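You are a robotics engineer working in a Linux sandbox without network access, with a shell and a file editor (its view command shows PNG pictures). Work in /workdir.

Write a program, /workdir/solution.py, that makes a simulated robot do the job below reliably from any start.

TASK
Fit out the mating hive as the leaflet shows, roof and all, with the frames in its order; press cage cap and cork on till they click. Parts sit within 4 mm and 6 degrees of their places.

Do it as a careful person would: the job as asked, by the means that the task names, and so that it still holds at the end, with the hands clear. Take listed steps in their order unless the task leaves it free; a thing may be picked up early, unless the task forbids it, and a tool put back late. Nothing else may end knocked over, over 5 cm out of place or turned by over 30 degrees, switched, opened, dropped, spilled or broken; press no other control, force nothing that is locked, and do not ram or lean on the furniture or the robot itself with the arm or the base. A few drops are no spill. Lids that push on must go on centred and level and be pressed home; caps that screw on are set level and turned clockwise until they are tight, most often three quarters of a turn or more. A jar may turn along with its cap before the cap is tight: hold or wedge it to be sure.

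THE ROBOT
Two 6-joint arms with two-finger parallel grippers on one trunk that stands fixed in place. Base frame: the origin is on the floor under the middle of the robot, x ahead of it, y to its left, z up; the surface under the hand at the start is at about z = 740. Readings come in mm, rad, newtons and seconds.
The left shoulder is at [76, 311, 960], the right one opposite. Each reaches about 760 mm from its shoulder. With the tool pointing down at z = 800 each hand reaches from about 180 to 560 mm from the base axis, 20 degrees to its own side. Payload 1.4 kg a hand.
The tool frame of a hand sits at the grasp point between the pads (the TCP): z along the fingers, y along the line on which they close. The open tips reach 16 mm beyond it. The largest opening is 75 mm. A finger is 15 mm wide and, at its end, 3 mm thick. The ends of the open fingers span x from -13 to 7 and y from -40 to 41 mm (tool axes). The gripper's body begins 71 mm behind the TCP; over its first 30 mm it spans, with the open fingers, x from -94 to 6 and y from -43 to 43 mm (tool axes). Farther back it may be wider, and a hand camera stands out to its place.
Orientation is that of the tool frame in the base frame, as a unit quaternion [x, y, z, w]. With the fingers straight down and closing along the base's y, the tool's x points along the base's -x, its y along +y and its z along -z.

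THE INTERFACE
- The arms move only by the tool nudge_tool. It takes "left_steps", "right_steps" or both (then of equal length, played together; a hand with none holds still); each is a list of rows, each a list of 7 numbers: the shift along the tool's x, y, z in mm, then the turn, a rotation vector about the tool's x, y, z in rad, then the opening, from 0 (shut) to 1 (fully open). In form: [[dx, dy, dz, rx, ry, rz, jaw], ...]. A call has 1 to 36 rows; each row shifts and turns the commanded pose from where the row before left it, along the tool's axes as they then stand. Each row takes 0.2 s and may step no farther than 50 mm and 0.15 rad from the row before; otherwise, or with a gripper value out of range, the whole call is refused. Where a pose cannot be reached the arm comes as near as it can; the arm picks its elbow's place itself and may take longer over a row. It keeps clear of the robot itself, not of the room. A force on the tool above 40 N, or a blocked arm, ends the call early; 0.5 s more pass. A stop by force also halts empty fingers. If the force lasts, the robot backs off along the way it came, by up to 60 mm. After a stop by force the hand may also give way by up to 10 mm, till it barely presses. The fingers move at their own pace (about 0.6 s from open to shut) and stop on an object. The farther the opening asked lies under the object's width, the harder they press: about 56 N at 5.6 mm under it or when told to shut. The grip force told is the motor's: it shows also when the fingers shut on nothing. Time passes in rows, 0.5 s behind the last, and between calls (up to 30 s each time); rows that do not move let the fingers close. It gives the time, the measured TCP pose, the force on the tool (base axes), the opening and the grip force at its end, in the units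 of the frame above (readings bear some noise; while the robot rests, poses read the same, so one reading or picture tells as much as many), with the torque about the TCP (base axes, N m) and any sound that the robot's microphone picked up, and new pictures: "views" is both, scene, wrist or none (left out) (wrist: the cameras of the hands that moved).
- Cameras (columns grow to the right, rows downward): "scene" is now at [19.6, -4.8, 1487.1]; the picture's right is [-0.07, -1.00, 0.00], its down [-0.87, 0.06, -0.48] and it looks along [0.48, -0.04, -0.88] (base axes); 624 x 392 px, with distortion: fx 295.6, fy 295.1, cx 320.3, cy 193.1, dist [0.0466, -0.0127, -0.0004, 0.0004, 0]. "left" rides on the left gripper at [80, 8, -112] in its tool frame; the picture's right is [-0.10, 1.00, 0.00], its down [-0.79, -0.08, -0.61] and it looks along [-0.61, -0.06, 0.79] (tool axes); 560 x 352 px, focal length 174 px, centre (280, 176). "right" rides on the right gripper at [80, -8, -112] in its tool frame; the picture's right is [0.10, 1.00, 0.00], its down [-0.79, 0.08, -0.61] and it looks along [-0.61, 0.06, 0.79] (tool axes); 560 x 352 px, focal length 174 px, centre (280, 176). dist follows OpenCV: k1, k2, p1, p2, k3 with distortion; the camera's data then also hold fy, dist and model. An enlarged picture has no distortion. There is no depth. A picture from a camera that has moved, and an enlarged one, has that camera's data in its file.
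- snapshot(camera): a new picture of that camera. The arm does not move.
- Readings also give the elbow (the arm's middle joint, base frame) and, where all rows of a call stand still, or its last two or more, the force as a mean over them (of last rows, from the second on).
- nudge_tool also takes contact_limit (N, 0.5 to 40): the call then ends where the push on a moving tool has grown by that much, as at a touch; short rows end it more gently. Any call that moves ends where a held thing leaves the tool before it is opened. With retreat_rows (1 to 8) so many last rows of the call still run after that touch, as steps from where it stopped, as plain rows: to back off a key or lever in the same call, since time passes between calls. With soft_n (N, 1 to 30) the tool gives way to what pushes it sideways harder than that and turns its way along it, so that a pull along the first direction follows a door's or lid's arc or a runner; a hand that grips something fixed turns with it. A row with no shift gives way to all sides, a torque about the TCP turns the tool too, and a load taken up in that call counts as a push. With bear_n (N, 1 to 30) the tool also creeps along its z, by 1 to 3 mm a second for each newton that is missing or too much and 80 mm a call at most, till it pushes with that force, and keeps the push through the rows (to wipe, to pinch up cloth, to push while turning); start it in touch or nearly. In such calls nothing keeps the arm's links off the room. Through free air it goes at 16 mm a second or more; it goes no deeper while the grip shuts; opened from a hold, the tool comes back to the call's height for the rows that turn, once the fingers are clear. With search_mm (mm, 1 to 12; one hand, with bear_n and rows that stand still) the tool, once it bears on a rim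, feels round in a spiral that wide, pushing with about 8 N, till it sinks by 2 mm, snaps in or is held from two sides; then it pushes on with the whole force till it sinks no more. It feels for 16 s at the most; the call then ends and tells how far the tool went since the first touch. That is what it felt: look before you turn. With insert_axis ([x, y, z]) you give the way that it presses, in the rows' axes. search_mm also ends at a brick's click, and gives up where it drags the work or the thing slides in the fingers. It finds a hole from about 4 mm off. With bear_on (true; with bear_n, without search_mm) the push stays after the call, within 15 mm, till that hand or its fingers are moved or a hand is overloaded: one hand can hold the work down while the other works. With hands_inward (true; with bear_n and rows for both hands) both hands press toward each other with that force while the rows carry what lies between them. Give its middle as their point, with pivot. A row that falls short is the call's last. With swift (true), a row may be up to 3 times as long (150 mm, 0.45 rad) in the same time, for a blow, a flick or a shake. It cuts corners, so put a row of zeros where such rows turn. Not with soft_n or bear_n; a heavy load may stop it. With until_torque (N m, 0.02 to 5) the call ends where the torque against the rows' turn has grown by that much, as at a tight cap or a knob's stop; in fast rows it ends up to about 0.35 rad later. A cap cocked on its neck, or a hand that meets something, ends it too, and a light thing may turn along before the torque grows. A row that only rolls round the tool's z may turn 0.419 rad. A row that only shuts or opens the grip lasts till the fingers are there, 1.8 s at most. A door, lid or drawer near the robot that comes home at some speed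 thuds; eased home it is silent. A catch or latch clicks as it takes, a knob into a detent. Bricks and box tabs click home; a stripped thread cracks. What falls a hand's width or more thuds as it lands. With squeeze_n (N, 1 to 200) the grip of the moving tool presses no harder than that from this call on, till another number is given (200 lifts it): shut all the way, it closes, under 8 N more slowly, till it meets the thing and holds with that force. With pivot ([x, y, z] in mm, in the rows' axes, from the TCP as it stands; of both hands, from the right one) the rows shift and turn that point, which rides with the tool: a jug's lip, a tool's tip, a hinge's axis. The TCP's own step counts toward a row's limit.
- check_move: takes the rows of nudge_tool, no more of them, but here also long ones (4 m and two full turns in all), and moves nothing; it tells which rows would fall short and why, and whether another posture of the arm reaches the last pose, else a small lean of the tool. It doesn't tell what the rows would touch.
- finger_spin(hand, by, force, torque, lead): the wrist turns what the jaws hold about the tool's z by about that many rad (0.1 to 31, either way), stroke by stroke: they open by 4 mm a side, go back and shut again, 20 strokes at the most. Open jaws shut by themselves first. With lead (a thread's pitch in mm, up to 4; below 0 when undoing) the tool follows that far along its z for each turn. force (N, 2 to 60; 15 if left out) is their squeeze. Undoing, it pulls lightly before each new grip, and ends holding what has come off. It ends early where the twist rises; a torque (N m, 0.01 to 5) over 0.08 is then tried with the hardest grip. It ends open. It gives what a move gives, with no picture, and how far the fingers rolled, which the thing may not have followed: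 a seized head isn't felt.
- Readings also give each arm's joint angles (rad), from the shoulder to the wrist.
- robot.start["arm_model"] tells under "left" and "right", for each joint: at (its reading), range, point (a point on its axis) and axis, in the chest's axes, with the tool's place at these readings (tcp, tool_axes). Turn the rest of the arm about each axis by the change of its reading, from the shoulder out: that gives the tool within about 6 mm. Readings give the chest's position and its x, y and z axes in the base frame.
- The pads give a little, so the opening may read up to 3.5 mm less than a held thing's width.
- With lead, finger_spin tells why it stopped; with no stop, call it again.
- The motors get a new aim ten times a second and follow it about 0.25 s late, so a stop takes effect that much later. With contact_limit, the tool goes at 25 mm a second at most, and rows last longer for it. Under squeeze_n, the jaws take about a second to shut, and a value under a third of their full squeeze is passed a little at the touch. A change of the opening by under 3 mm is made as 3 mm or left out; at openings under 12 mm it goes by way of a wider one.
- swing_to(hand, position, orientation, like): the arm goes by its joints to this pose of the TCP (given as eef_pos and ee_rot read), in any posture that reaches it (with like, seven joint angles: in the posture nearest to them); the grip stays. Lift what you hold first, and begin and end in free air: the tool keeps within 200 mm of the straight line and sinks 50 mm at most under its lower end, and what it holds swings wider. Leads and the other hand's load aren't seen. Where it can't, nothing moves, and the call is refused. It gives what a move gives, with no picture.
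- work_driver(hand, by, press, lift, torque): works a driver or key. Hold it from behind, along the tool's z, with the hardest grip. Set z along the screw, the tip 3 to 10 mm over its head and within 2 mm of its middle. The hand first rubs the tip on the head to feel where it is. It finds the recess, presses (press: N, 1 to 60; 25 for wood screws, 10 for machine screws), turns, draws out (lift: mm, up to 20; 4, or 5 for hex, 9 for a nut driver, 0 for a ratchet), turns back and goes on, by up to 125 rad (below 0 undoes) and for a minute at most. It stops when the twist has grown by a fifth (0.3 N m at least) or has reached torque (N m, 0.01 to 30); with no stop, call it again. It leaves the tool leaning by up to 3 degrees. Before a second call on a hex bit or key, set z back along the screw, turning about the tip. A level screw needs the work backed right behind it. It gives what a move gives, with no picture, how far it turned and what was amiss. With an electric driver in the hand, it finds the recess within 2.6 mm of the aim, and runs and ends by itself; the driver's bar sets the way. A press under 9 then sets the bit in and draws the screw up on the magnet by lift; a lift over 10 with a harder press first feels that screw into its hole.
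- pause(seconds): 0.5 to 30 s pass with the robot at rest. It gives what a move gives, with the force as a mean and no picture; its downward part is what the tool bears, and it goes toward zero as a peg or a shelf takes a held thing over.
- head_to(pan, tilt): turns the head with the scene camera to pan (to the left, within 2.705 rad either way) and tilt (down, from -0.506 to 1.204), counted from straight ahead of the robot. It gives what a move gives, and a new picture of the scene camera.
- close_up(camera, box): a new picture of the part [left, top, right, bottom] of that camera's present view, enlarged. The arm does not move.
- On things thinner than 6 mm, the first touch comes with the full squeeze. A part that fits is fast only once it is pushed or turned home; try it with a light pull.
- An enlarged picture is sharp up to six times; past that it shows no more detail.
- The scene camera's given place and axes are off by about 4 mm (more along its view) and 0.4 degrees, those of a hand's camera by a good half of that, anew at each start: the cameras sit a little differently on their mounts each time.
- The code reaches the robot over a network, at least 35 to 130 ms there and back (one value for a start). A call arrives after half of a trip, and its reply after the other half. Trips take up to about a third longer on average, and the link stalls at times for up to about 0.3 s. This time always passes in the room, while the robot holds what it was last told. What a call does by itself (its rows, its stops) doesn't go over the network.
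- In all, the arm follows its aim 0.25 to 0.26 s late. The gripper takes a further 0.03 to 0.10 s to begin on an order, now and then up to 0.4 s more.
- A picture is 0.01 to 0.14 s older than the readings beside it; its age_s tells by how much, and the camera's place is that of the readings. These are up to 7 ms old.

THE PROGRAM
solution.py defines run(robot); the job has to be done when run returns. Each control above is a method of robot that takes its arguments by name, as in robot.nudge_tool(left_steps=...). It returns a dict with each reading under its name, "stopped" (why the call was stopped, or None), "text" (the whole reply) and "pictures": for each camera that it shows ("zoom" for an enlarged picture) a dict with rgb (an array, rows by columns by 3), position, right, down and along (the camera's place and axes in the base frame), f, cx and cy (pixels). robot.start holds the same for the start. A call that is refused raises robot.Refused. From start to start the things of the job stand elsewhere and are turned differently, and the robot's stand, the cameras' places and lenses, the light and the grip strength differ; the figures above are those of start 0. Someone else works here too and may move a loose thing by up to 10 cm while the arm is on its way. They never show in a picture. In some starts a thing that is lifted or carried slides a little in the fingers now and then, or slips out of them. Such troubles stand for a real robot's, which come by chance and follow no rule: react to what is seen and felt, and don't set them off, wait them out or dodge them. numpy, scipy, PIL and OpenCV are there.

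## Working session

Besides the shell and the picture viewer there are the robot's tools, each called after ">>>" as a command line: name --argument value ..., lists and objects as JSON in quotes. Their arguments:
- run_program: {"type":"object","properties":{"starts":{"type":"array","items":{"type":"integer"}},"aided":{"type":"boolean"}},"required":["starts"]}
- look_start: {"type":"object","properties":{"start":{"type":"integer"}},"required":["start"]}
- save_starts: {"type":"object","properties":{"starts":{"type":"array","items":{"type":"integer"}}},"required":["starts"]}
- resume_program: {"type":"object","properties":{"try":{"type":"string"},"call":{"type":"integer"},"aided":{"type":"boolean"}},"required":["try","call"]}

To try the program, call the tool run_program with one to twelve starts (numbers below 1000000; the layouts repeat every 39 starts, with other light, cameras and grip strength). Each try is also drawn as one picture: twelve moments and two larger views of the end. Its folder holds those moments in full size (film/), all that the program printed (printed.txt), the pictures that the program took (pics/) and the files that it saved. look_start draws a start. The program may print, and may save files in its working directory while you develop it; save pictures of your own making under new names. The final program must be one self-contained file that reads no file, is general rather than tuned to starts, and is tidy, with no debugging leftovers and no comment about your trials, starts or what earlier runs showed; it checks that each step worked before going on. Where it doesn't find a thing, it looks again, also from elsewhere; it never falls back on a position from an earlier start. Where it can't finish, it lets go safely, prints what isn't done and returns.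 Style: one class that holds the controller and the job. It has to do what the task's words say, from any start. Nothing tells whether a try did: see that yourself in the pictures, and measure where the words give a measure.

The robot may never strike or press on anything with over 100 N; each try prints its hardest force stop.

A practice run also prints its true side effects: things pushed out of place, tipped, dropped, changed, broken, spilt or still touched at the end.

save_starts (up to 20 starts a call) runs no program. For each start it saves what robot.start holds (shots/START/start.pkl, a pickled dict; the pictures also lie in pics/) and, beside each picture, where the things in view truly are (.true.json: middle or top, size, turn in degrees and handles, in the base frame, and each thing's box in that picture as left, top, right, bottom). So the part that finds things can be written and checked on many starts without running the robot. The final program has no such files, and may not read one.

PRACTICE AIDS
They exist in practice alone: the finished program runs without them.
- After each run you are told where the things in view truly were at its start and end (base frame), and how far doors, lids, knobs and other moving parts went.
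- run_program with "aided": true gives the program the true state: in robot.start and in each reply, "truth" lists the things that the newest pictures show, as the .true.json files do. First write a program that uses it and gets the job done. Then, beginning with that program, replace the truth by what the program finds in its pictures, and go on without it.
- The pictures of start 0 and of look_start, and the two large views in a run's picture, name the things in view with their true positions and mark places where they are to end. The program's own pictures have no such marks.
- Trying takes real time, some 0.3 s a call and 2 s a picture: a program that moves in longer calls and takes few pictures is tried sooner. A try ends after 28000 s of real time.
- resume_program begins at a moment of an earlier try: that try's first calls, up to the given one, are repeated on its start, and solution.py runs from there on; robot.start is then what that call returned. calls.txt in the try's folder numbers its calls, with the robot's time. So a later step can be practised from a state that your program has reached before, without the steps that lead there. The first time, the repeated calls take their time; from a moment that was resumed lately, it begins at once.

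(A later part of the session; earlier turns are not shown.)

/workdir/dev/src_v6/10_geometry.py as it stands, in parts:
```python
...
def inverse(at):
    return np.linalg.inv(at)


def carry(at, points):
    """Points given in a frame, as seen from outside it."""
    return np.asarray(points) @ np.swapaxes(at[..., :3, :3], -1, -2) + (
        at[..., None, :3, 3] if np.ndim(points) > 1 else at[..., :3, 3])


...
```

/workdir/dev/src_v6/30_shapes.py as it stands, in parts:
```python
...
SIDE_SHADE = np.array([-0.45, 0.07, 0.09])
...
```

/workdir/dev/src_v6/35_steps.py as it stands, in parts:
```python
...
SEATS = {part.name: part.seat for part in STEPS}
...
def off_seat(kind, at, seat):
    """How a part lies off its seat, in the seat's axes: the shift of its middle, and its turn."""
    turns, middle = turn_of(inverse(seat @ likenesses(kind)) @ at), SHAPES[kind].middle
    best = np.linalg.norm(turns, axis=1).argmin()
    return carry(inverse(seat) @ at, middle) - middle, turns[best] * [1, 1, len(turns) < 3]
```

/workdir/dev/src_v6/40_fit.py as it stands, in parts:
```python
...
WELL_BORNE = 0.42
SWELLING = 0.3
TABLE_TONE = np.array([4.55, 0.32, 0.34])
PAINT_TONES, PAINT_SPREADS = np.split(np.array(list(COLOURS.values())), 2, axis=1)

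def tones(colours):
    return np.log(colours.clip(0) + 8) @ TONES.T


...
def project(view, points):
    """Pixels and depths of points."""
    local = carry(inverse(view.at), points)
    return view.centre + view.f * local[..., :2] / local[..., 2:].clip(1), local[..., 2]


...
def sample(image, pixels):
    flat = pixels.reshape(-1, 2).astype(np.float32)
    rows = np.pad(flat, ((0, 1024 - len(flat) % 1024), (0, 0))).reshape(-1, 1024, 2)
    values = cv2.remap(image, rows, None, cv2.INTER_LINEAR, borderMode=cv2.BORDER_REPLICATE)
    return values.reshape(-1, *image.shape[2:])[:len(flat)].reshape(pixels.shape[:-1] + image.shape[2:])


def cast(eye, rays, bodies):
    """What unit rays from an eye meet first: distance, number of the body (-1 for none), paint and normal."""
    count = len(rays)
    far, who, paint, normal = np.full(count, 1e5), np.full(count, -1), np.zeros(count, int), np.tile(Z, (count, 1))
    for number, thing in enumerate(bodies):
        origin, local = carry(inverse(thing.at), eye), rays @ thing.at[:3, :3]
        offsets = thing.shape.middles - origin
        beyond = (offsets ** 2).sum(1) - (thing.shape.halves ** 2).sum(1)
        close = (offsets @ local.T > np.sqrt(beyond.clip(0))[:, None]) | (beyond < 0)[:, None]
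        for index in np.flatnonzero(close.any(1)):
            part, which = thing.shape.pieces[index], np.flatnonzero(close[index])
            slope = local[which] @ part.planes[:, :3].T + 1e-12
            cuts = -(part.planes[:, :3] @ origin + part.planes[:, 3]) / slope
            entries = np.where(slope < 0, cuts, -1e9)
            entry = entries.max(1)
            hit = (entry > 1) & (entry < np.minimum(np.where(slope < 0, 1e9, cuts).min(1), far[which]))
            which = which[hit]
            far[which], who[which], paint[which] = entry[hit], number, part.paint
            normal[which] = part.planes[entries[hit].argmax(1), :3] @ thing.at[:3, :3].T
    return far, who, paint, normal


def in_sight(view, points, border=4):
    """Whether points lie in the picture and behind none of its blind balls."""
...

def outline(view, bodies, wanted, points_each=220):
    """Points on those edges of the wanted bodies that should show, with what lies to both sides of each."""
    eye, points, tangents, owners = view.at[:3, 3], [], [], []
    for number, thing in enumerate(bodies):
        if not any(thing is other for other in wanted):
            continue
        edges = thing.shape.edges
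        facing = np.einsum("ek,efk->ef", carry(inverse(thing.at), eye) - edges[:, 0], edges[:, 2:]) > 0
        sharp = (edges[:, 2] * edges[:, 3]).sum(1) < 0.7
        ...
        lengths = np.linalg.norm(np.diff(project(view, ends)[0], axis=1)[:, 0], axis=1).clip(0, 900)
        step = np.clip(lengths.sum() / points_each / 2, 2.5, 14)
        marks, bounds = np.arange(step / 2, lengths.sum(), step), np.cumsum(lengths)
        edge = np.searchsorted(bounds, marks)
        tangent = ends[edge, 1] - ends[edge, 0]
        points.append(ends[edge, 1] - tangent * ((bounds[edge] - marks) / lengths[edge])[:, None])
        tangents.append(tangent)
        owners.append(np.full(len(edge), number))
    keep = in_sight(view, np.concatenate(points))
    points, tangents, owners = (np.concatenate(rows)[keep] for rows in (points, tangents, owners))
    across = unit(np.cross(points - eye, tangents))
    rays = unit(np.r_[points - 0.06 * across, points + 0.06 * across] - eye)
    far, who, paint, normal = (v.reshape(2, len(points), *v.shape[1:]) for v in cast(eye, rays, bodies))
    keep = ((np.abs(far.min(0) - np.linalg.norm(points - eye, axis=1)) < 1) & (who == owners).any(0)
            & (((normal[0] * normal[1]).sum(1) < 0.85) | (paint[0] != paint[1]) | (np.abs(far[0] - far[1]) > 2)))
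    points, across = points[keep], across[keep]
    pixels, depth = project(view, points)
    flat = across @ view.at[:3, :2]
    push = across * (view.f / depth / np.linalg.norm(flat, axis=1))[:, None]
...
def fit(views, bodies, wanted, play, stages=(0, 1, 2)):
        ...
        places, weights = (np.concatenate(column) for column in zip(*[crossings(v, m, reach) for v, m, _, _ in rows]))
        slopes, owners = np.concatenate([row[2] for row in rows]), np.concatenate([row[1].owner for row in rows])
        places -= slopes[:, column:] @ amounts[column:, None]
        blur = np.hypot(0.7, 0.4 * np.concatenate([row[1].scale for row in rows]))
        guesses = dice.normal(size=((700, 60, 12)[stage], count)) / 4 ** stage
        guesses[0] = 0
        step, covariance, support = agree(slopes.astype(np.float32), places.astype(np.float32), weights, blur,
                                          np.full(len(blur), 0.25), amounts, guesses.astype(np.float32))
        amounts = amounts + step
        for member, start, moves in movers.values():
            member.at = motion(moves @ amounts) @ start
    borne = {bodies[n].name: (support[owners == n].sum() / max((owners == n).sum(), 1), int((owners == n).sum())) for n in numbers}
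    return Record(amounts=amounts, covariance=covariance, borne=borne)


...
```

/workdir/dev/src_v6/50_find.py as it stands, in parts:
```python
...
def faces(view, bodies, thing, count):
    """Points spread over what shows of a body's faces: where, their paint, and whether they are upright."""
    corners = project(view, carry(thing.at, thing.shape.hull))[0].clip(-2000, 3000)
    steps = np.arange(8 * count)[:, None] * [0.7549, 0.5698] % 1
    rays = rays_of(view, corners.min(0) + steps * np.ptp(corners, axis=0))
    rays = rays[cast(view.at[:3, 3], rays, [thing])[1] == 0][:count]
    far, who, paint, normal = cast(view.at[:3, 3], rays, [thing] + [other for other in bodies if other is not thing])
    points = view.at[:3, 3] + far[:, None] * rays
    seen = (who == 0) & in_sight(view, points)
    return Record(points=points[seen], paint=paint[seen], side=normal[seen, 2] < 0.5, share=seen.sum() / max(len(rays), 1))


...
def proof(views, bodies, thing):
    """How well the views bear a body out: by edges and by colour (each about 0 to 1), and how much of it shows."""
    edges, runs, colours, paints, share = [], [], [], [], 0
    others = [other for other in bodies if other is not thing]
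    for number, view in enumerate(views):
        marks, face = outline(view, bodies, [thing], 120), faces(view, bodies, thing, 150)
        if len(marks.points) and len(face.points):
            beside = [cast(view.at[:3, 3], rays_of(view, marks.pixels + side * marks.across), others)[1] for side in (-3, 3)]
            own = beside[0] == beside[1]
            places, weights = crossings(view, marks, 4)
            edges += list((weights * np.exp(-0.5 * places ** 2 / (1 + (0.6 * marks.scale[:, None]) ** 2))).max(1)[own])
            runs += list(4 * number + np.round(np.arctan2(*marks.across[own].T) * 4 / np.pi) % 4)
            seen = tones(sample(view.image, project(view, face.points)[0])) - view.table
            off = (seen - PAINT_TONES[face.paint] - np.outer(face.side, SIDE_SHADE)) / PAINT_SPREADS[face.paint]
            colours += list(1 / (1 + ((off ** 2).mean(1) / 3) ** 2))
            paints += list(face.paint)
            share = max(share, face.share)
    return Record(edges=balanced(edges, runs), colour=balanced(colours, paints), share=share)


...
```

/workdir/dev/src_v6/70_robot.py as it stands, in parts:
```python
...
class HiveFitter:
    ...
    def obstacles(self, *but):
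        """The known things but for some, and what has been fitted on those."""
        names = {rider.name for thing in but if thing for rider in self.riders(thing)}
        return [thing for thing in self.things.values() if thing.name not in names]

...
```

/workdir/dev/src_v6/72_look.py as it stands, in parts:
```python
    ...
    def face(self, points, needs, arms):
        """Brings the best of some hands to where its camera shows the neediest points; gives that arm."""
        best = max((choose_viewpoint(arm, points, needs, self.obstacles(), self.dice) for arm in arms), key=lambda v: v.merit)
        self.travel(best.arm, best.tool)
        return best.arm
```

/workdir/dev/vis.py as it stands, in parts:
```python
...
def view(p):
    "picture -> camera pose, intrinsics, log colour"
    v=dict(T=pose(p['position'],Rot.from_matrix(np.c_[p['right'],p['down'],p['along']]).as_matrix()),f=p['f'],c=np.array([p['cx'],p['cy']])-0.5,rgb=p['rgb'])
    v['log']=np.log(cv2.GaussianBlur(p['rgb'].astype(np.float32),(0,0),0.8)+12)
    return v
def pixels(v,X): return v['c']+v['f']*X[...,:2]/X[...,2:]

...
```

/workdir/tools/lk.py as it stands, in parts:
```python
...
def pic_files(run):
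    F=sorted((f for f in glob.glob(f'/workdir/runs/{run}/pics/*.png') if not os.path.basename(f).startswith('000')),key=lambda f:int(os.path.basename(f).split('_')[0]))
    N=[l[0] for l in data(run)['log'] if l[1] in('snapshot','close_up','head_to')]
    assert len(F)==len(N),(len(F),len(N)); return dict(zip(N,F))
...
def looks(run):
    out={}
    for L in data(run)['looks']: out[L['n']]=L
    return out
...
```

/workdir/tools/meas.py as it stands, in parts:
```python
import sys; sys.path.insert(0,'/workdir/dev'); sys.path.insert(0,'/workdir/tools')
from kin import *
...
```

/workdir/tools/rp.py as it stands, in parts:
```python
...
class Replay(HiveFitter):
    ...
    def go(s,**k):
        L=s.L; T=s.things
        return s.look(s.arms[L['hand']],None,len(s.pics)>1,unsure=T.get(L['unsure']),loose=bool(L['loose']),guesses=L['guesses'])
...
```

```bash
cd /workdir; cat > /tmp/e.py <<'E'
import sys; sys.path[:0]=['/workdir/tools','/workdir']; from ed import *
sub('40_fit.py','''def cast(eye, rays, bodies):''','''def is_lit(view, pixels, reach):
    """Whether anything can be made out near some pixels, or they lie in deep shadow."""
    near = pixels[:, None] + reach * np.array([(0, 0), (1, 0), (-1, 0), (0, 1), (0, -1)])
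    return tones(sample(view.image, near))[..., 0].max(1) > view.table[0] + DEEP_SHADOW


def cast(eye, rays, bodies):''')
sub('40_fit.py','SWELLING = 0.3\n','SWELLING = 0.3\nDEEP_SHADOW = -1.15\n')
sub('40_fit.py','''        amounts = amounts + step
''','''        amounts = amounts + step
        lit = np.concatenate([is_lit(view, marks.pixels, 7) for view, marks, _, _ in rows])
        owners, support = owners[lit], support[lit]
''')
sub('50_find.py','''            own = beside[0] == beside[1]
''','''            own = (beside[0] == beside[1]) & is_lit(view, marks.pixels, 7)
''')
sub('50_find.py','''            seen = tones(sample(view.image, project(view, face.points)[0])) - view.table
            off = (seen - PAINT_TONES[face.paint] - np.outer(face.side, SIDE_SHADE)) / PAINT_SPREADS[face.paint]
            colours += list(1 / (1 + ((off ** 2).mean(1) / 3) ** 2))
            paints += list(face.paint)
''','''            seen = tones(sample(view.image, project(view, face.points)[0])) - view.table
            off = (seen - PAINT_TONES[face.paint] - np.outer(face.side, SIDE_SHADE)) / PAINT_SPREADS[face.paint]
            telling = (seen[:, 0] > DEEP_SHADOW) | (thing.kind != "float")
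            colours += list(1 / (1 + ((off[telling] ** 2).mean(1) / 3) ** 2))
            paints += list(face.paint[telling])
''')
E
python3 /tmp/e.py; python3 build.py; cd tools; export OMP_NUM_THREADS=1; cat > /tmp/t.py <<'E'
import sys; sys.path[:0]=['/workdir/tools']
from rp import *
for run,ns in [('028_start20',[627,631,633,637])]:
  for n in ns:
    L=looks(run)[n]; m=Replay(run,L); r=m.go(); th=m.things['float']
    print(n,'%.2f'%support(r,th),r.borne['float'],off_seat('float',th.at,m.things['feeder'].at@SEATS['float']),proof(r.views,m.obstacles(),th))
E
python3 /tmp/t.py; python3 lk.py 1.0 028_start20:627,631,637
```

```text
627 0.49 (np.float64(0.522386484018512), 123) (array([-4.84, -1.27,  1.34]), array([-0.01,  0.14, -0.02])) namespace(edges=np.float64(0.41040140838107836), colour=np.float64(0.22984918982231659), share=np.float64(0.49333333333333335))
631 0.39 (np.float64(0.40419793907911783), 184) (array([ 0.5 , -1.47, -0.  ]), array([ 0., -0.,  0.])) namespace(edges=np.float64(0.2992783778444968), colour=np.float64(0.4556863806713039), share=np.float64(0.6933333333333334))
633 0.34 (np.float64(0.3810745627396533), 64) (array([ 0.29, -1.84, -0.  ]), array([-0.  ,  0.  , -0.01])) namespace(edges=np.float64(0.3001552897711257), colour=np.float64(0.12215636056241293), share=np.float64(0.5933333333333334))
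637 0.33 (np.float64(0.3455936396661662), 151) (array([ 1.35, -1.66, -0.  ]), array([-0.  ,  0.  ,  0.01])) namespace(edges=np.float64(0.27464997924028733), colour=np.float64(0.17855616600803936), share=np.float64(0.5733333333333334))
```

View /tmp/m.png

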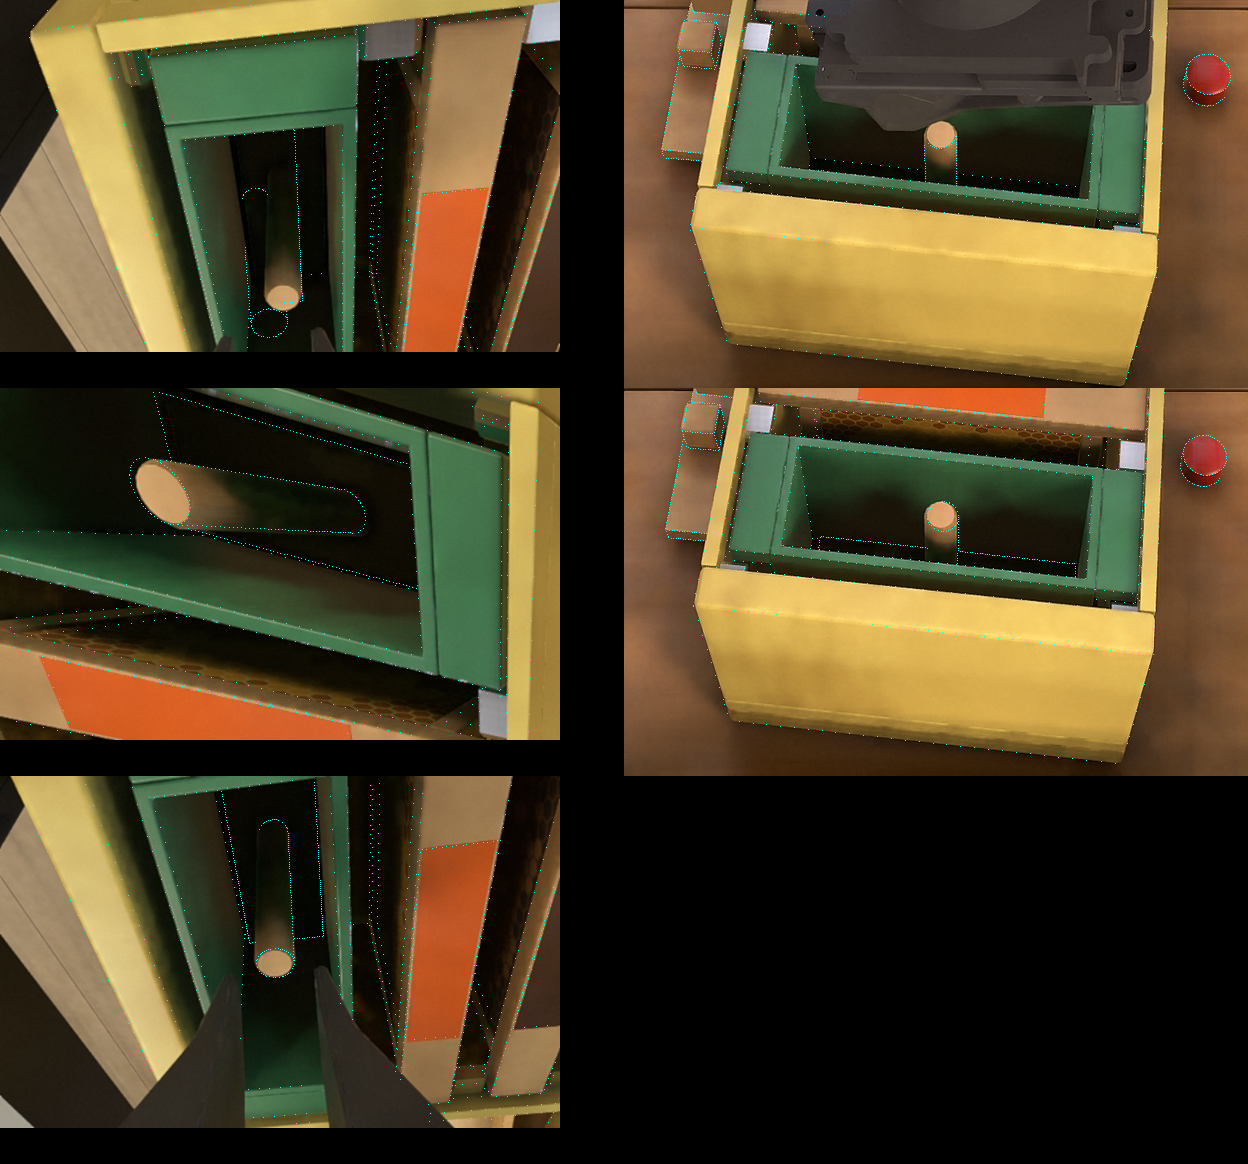

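```bash
cd /workdir; cp dev/src_v6/40_fit.py dev/src_v6/50_find.py src/; cat > /tmp/e.py <<'E'
import sys; sys.path[:0]=['/workdir/tools','/workdir']; from ed import *
sub('40_fit.py','''def outline(view, bodies''','''def in_the_dark(points, bodies):
    """Whether points lie deep in the feeder, where nothing can be made out."""
    return np.any([(np.abs(carry(inverse(thing.at), points) - 30 * Z) < (20, 55, 32)).all(-1)
                   for thing in bodies if thing.kind == "feeder"], axis=0)


def outline(view, bodies''')
sub('40_fit.py','''    keep = in_sight(view, np.concatenate(points))
    points, tangents, owners = (np.concatenate(rows)[keep] for rows in (points, tangents, owners))
''','''    keep = in_sight(view, np.concatenate(points)) & ~in_the_dark(np.concatenate(points), bodies)
    points, tangents, owners = (np.concatenate(rows)[keep] for rows in (points, tangents, owners))
''')
sub('50_find.py','''    seen = (who == 0) & in_sight(view, points)
''','''    seen = (who == 0) & in_sight(view, points) & ~in_the_dark(points, bodies)
''')
E
python3 /tmp/e.py; python3 build.py; cd tools; export OMP_NUM_THREADS=1; python3 /tmp/t.py; cd ..; for r in runs/02[678]*; do grep -B1 -E "RESULT" $r/log.txt | grep -E "look|head" | sed -E 's/.*\] ([0-9.]+) +([a-z]{3,5}) ([0-9.]+) .*/\2 \3/; s/.*head [0-9.]+ ([a-z]+) ([0-9.]+).*/H\1 \2/' | tr '\n' ';'; echo; done
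```

```text
627 0.59 (np.float64(0.6461017535660056), 78) (array([ 1.08, -1.23, -0.  ]), array([-0.,  0., -0.])) namespace(edges=np.float64(0.46979487318457597), colour=np.float64(0.45844095855086636), share=np.float64(0.08666666666666667))
631 0.55 (np.float64(0.5899733733089089), 111) (array([ 1.21, -1.  , -0.  ]), array([ 0., -0.,  0.])) namespace(edges=np.float64(0.41294552486573816), colour=np.float64(0.49192791809281855), share=np.float64(0.15333333333333332))
633 0.45 (np.float64(0.683565979535754), 15) (array([ 1.12, -2.05, -0.  ]), array([ 0., -0., -0.])) namespace(edges=np.float64(0.4525676975333325), colour=np.float64(0.3119829944098145), share=np.float64(0.09333333333333334))
637 0.56 (np.float64(0.6487020502341444), 53) (array([ 0.94, -1.8 , -0.  ]), array([-0.  ,  0.  , -0.01])) namespace(edges=np.float64(0.4858109983587968), colour=np.float64(0.3990137378462059), share=np.float64(0.1))
169|292   look l [-2.1 -2.6 0 0.1 0.3 -0.3]  0.61 landi 0.64 rel[0.1 -2.7 -0.9] tilt 2/2 TRUE[0.7 -79.7 6.5] y1;231|375   look l [-0.7 -1.7 0.8 -0.3 0.1 -0.1]  0.32 guard 0.25 rel[36.1 21.5 63.6] tilt 75/14 TRUE[-35.6 -111.2 -16.5] y28;
130|257   look l [-0.2 0.8 -2.6 0.4 0.1 0]  0.58 landi 0.60 rel[0.4 -1.6 -1] tilt 2/2 TRUE[-1.5 -80.1 6.5] y0;217|384   look l [-1 -0.5 0.2 0 0.3 0]  0.54 guard 0.53 rel[0.3 -0.4 0.3] tilt 2/4 TRUE[-0.7 -81 26.5] y0;278|474   look l [-0.7 -0.8 -0.9 0.1 0.1 0]  0.56 found 0.65 rel[-0.8 0.2 0] TRUE[-79.1 -1.2 37.5] y0;318|533   look l [-0.3 1.1 -0.1 0.3 0.1 0.2]  0.59 brood 0.67 rel[0.1 1.7 -0.6] TRUE[-44.2 -1 37.5] y0;364|597   look l [-1.3 -1.4 -1.4 0.2 0.1 -0.1]  0.64 secon 0.70 rel[-0.6 -0.3 0.3] TRUE[-10.3 -0.4 37.5] y0;405|657   look l [-0.8 0.5 -0.9 0.2 0.1 0.1]  0.65 honey 0.68 rel[0.4 -0.1 0.4] TRUE[24.6 -0.2 37.5] y0;443|709   look l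 [-0.2 -0.2 -0.6 -0.1 0 0]  0.63 feede 0.71 rel[-0.1 1.2 -0.2] TRUE[75.2 -2.4 37.5] y0;483|763   look l [-0.4 0.3 -0.6 0.2 0 0]  0.64 float 0.61 rel[0.3 -3.8 1.7] TRUE[74.3 0.3 41.5] y-180;515|811   look r [-0.2 0.1 -2.9 -0.3 0.2 0.1]  0.60 crown 0.60 rel[-0.5 0.9 -2.1] TRUE[1.3 -4.1 135.5] y0;531|829   look r [0.7 0.4 -2.2 0 0.1 -0.1]  0.60 crown 0.61 rel[-2.6 0.9 -2.8] TRUE[1.8 -3.2 135.5] y0;571|888   look l [-3.1 1.4 0.4 0.5 0.4 0]  0.57 cage 0.66 rel[1.7 -3.4 0.3] TRUE[-26.2 -42.8 85] y-179;782|1179   look r [-0.2 -0.4 -0.1 -0.4 -0.2 0.1]  0.65 cork 0.60 rel[6.9 -1.1 0.3] TRUE[68.7 35.7 133.5] y-153;870|1288   look r [2.7 -0.7 -0.7 0.4 0 -0.4]  0.62 cap 0.72 rel[-1.6 1.7 -1.4] tilt 0/3 TRUE[-26.7 -45.9 150.5] y79;
88|152   look l [-2.3 -0.5 -2.4 0.4 0.2 -0.1]  0.60 landi 0.62 rel[1.1 -2.4 -1] tilt 2/2 TRUE[1.2 -81.4 6.5] y2;107|183   look r [-0.3 -0.4 -3.5 -0.2 0.3 0.3]  0.64 landi 0.64 rel[1.3 -0.5 -0.2] tilt 2/3 TRUE[-0.1 -79.6 6.5] y0;145|238   look l [0.5 1.1 -1.3 0.1 0.3 0.2]  0.49 guard 0.51 rel[0.1 -0.6 -0.8] tilt 2/3 TRUE[0.7 -80.6 26.5] y0;199|314   look l [-0.8 -1.1 -0.6 0 0 -0.2]  0.58 found 0.62 rel[-1.6 0.5 -0.2] TRUE[-78.2 -1.7 37.5] y0;320|479   look l [-1.6 -1.8 -0.9 0.1 0.1 -0.2]  0.60 brood 0.66 rel[0 0.3 0] TRUE[-45.5 1.6 37.5] y-1;388|569   look l [0.6 -0.2 -0.1 -0.1 -0.2 0]  0.58 secon 0.58 rel[0 1.9 -0.5] TRUE[-10.7 -1.1 37.5] y0;591|941   look r [1 0.3 -0.6 -0.3 -0.2 -0.1]  0.65 honey 0.69 rel[0 0.3 0.2] TRUE[24.7 -0.6 37.5] y-1;634|999   look l [-0.8 -1.3 -0.2 -0.1 -0.1 -0.1]  0.60 feede 0.71 rel[0.4 -0.1 -0.1] TRUE[73 -1.4 37.5] y-180;665|1048   look r [-0.6 0.1 -1.6 -0.1 0 0]  0.54 float 0.26 rel[-4.3 -0.9 -3.3] tilt 0/8 TRUE[74.3 -3.2 41.5] y-180;681|1071   look r [0.8 0.7 -1.4 -0.1 -0.2 0.1]  0.72 float 0.68 rel[-3.9 -1.2 -3.3] TRUE[74 2.6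 41.5] y177;699|1090   look r [-0.1 0.2 -1.3 -0.1 0.2 0]  0.76 float 0.70 rel[-5.1 -0.2 -4.7] TRUE[76.2 2.5 41.5] y179;715|1107   look r [-0.7 -0.2 -1.7 -0.2 0.4 0]  0.76 float 0.67 rel[-2.1 -0.9 -2.9] TRUE[75.3 3 41.5] y179;750|1145   look r [0.6 1.7 -0.2 0.1 -0.1 0.1]  0.59 crown 0.64 rel[-0.5 0.9 -1.3] TRUE[-2.6 -0.9 135.5] y0;780|1191   look l [-0.4 -1.6 -1.9 -0.3 -0.1 -0.3]  0.63 cage 0.63 rel[-1.4 -2.1 0.3] TRUE[-28.6 -39.1 85] y0;810|1236   look r [-0.3 1.9 0.2 -0.1 -0.1 0.4]  0.68 cork 0.64 rel[5 -0.8 0.2] TRUE[71.3 38 133.5] y157;910|1360   look l [-2 -0.3 -0.8 0.1 0.2 -0.2]  0.61 cap 0.61 rel[1.4 -3 -1.5] tilt 0/3 TRUE[-31.6 -34.1 150.5] y-175;1205|1642   look r [-1.3 0 -2.2 -0.1 0.4 -0.1]  0.58 roof 0.64 rel[-0.9 0.8 -0.2] TRUE[1.5 0.4 127.5] y-180;
199|406   look l [-1.8 0 -1.8 0.4 0 -0.4]  0.46 landi 0.45 rel[0.6 -1.2 -0.9] tilt 2/2 TRUE[1.2 -79.6 6.5] y1;282|504   look l [0.2 0.7 -0.2 0.1 0.1 0.2]  0.52 guard 0.53 rel[0.7 -1.3 -0.1] tilt 2/3 TRUE[1.3 -80.1 26.5] y0;335|570   look l [-0.2 -0.6 -0.4 0.1 0.1 0]  0.56 found 0.73 rel[0.3 -1.1 0.3] TRUE[-80.6 1.4 37.5] y0;415|662   look l [-1.4 -1.1 -0.3 0.1 -0.1 -0.2]  0.62 brood 0.73 rel[-0.5 0.1 -0.2] TRUE[-45.7 0 37.5] y0;458|718   look l [-1.8 -1.7 -1.4 -0.1 0.1 -0.4]  0.60 secon 0.68 rel[-0.2 -0.8 0.1] TRUE[-10.3 -0.6 37.5] y0;500|774   look l [-0.6 0.2 -1.6 0.2 0 -0.1]  0.67 honey 0.69 rel[-0.1 -0.6 0.2] TRUE[24.6 0.2 37.5] y0;603|891   look l [-0.5 0.2 -0.6 0.1 0 0]  0.69 feede 0.75 rel[0.8 -0.9 -0.3] TRUE[72.8 1.1 37.5] y0;641|946   look r [1.3 0.2 1.2 0.2 -0.3 -0.2]  0.57 float 0.26 rel[3.7 -1.5 -2.1] tilt 0/5 TRUE[72.8 1.1 41.5] y-180;660|995   look r [-1 0 0.8 0.1 -0.3 0.2]  0.71 float 0.57 rel[1 -1.8 -2.5] tilt 0/5 TRUE[73.3 -0.2 41.5] y177;
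250|481   look l [-0.9 0.6 0.3]  0.47 landi 0.48 rel[-0.1 -0.3 -0.1] tilt 2/0 TRUE[1.3 -80.9 6.5] y0;341|654   look l [-0.9 -2.8 0.8]  0.44 guard 0.43 rel[1.2 -0.6 -0.5] tilt 2/0 TRUE[0.4 -81.4 26.5] y0;397|716   look l [-0.2 -1.3 -1.6]  0.62 found 0.57 rel[-1.2 0.8 -0.5] TRUE[-80.3 -2.5 37.5] y0;525|832   look l [1.1 0.7 -1]  0.59 brood 0.63 rel[-1.1 0.9 -0.5] TRUE[-45.3 -1.8 37.5] y0;590|898   look l [0.6 1.6 -2.8]  0.60 secon 0.59 rel[-0.1 0.5 -0.5] TRUE[-10.1 0.3 37.5] y0;666|977   look l [1.7 1.8 -1.9]  0.58 honey 0.50 rel[-0.2 0.3 -0.4] TRUE[25.3 -1.2 37.5] y0;727|1041   look l [0.8 1.1 -1.6]  0.63 feede 0.74 rel[0.5 1 -0.5] TRUE[73.8 -1.4 37.5] y0;771|1094   look r [0.2 -0.3 -0.9]  0.60 float 0.34 rel[0.7 1.2 -1] TRUE[71.4 -3.3 41.5] y179;Hfound 0.69;Hbrood 0.68;Hsecon 0.67;Hhoney 0.59;Hfeede 0.76;813|1140   look r [-0.9 0.5 -0.1]  0.55 crown 0.62 rel[-0.8 0.5 -0.5] TRUE[0.5 -0.3 135.5] y0;881|1234   look l [-0.8 1 -0.5]  0.60 cage 0.61 rel[-0.4 1.6 0] TRUE[-27.7 -38.9 85] y-179;921|1285   look r [1.6 -1.7 -0.4]  0.53 cork 0.49 rel[-0.4 1.6 -0.5] TRUE[74.2 37 133.5] y-5;
294|427   look l [0.5 0.3 -0.3]  0.54 landi 0.58 rel[-0.9 -0.4 -0.1] tilt 2/0 TRUE[-0.4 -79.8 6.5] y0;
160|267   look l [-4.4 2.4 -2.5]  0.50 landi 0.51 rel[0 -0.7 -0.1] tilt 2/0 TRUE[-0.6 -80.1 6.5] y0;209|324   look l [-2.2 0.4 -1.6]  0.50 guard 0.45 rel[9 2.1 15.6] tilt 40/13 TRUE[-5.8 -81.3 41.5] y1;
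254|477   look r [-1.4 1.1 -0.8]  0.44 landi 0.50 rel[-0.5 3 -0.1] tilt 2/0 TRUE[-0.7 -80.2 6.5] y0;915|1047   look r [-2.8 1.7 -0.5]  0.52 landi 0.57 rel[0.4 0.3 -0.1] tilt 2/0 TRUE[-0.8 -80.2 6.5] y0;978|1148   look l [-0.1 0.2 -1.6]  0.44 guard 0.39 rel[0.5 0.3 -0.5] tilt 1/0 TRUE[0.2 -82.1 26.5] y0;1059|1228   look l [0.2 0.2 -2.7]  0.56 found 0.56 rel[-1.1 0.7 -0.5] TRUE[-79.3 -0.2 37.5] y0;1107|1280   look l [-0.3 -1.1 -2.3]  0.57 brood 0.62 rel[-0.8 0.3 -0.5] TRUE[-45.3 0.4 37.5] y0;1162|1337   look l [-1.7 -1.5 -2]  0.57 secon 0.59 rel[0.1 0.4 -0.5] TRUE[-10 -0.4 37.5] y0;1231|1405   look l [0.2 0 -1.9]  0.54 honey 0.49 rel[0 -0.4 -0.5] TRUE[24.7 0.9 37.5] y0;1305|1484   look l [1.2 0.2 -1.7]  0.62 feede 0.71 rel[0.9 -0.3 -0.5] TRUE[73.5 1 37.5] y0;1390|1570   look l [2.7 1.7 -2.1]  0.61 float 0.57 rel[0.3 0.5 -1] TRUE[74.9 -0.4 41.5] y179;Hfound 0.70;Hbrood 0.69;Hsecon 0.71;Hhoney 0.62;Hfeede 0.75;1446|1648   look r [-4.2 1.7 1]  0.54 crown 0.63 rel[0 0.3 -0.5] TRUE[-0.1 -0.3 135.5] y0;1488|1698   look l [-1 0.1 -1.2]  0.56 cage 0.56 rel[-1 1.1 0] TRUE[-27 -39.6 85] y1;1527|1747   look r [-1.7 -0.7 1]  0.55 cork 0.48 rel[1 0.9 -0.5] TRUE[73.5 37.1 133.5] y56;1568|1789   look r [-0.7 -1.9 -2.8]  0.59 cap 0.67 rel[0.1 0.4 -0.5] TRUE[-26.3 -38.9 150.5] y164;Hcrown 0.68;1658|1920   look r [-0.9 0.1 3]  0.51 roof 0.66 rel[-0.3 0.7 -0.5] TRUE[0.6 -1 127.5] y-180;1664|1931   look l [0.8 -1.2 -0.6]  0.41 landi 0.33 rel[0.1 -1.5 -0.1] tilt 2/0 TRUE[-0.8 -80.2 6.5] y0;Hguard 0.39;
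233|494   look l [-1.4 -0.6 0.4]  0.51  landi 0.54 rel[-0.2 -0.5 -0.1] tilt 2/1 TRUE[0.3 -80.3 6.5] y0;301|603   look l [-0.2 -1.2 -2.7]  0.48  guard 0.52 rel[-0.1 -0.2 -0.5] tilt 2/0 TRUE[1.3 -81.5 26.5] y0;374|680   look l [-0.9 -1.1 -2.3]  0.61  found 0.58 rel[-1.1 0.6 -0.5] TRUE[-80.4 0.5 37.5] y0;464|769   look l [-0.9 -0.5 -1.4]  0.63  brood 0.64 rel[-1.4 0.2 -0.4] TRUE[-44.3 0.9 37.5] y0;526|835   look l [-0.2 -0.1 -1.2]  0.61  secon 0.59 rel[-0.4 0.4 -0.5] TRUE[-9.6 1.2 37.5] y0;577|892   look l [0.9 1.5 -2.1]  0.58  honey 0.52 rel[-0.1 -0.4 -0.5] TRUE[25.2 0.1 37.5] y0;669|999   look r [0.4 -1 0.2]  0.65  feede 0.72 rel[-0.4 0 -0.5] TRUE[75.5 0.1 37.5] y0;770|1101   look l [1.2 1.7 -3.2]  0.61  float 0.60 rel[0.7 -1 -0.5] tilt 0/2 TRUE[72.8 -1.5 41.5] y0;Hfound 0.69;Hbrood 0.68;Hsecon 0.68;Hhoney 0.59;Hfeede 0.78;811|1148   look r [-1 0.8 -0.3]  0.56  crown 0.62 rel[-0.8 0.5 -0.5] TRUE[1.9 -0.8 135.5] y0;891|1248   look l [-1.4 -0.2 -1.9]  0.63  cage 0.65 rel[-1.5 0.8 0] TRUE[-24.4 -40.2 85] y-180;930|1308   look r [-1.2 -0.3 0.8]  0.53  cork 0.48 rel[0.2 0.7 -0.5] TRUE[76.5 36.3 133.5] y-13;981|1362   look r [-1.2 2 -0.6]  0.64  cap 0.78 rel[-0.9 0.7 -0.5] TRUE[-25.1 -41 150.5] y-5;987|1373   look r [0.5 -0.1 0.1]  0.55  crown 0.59 rel[-0.6 0.5 -0.5] TRUE[3.4 -2.1 135.5] y0;1017|1399   look r [-0.6 0.4 0.7]  0.57  crown 0.62 rel[-0.5 0 -0.5] TRUE[0.5 -0.9 135.5] y0;1088|1501   look r [1 1.4 -0.7]  0.54  roof 0.67 rel[-1 0.6 -0.5] TRUE[-1.1 0.4 127.5] y0;1094|1512   look l [1 -1 0.2]  0.46  landi 0.43 rel[-0.2 -0.6 -0.1] tilt 2/1 TRUE[0.3 -80.3 6.5] y0;Hguard 0.39;
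135|251   look l [0.3 0.7 -1.3]  0.64  landi 0.66 rel[0.2 -0.3 -0.1] tilt 2/1 TRUE[0.9 -79.8 6.5] y0;205|347   look l [1.2 -2.6 -1.9]  0.57  guard 0.58 rel[-0.7 -0.6 -0.5] tilt 2/0 TRUE[0.4 -81 26.5] y0;295|448   look l [0 -0.3 -0.8]  0.59  found 0.47 rel[-0.9 0.3 -0.4] TRUE[-79.8 -0.8 37.5] y0;360|522   look l [-1 -0.8 -0.9]  0.62  brood 0.56 rel[-0.6 -0.2 -0.5] TRUE[-45.8 0.7 37.5] y0;467|639   look l [0.1 -0.4 -1.3]  0.63  secon 0.56 rel[-0.9 0.3 -0.5] TRUE[-9.5 -0.5 37.5] y0;523|704   look l [-0.9 -0.8 -0.6]  0.62  honey 0.55 rel[-0.5 -0.1 -0.5] TRUE[24.5 1.1 37.5] y0;585|771   look l [-0.9 0.3 -1.6]  0.68  feede 0.72 rel[-0.3 -0.4 -0.5] TRUE[74.8 1.4 37.5] y0;631|833   look l [0.6 -0.4 -0.4]  0.60  float 0.25 rel[0.2 0 -1] TRUE[72.7 2.1 41.5] y179;
188|319   look l [-2 1.1 -0.5]  0.59  landi 0.61 rel[0 -0.6 -0.1] tilt 2/1 TRUE[-1 -80.6 6.5] y0;238|384   look l [-1.3 -1.4 -0.3]  0.60  guard 0.68 rel[1.8 -0.2 0] tilt 15/13 TRUE[-0.5 -87.3 55.5] y1;281|446   look r [-0.1 0.6 -0.9]  0.56  guard 0.46 rel[-0.5 0.2 -0.5] TRUE[-0.7 -81.5 26.5] y0;657|1699   look l [-1.5 -0.2 -2.2]  0.62  found 0.59 rel[-1.2 -0.6 -0.5] TRUE[-80.3 1.2 37.5] y0;770|1879   look l [-1.3 -0.8 -0.7]  0.62  brood 0.64 rel[-0.4 -0.6 -0.5] TRUE[-45.9 1.5 37.5] y0;
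```

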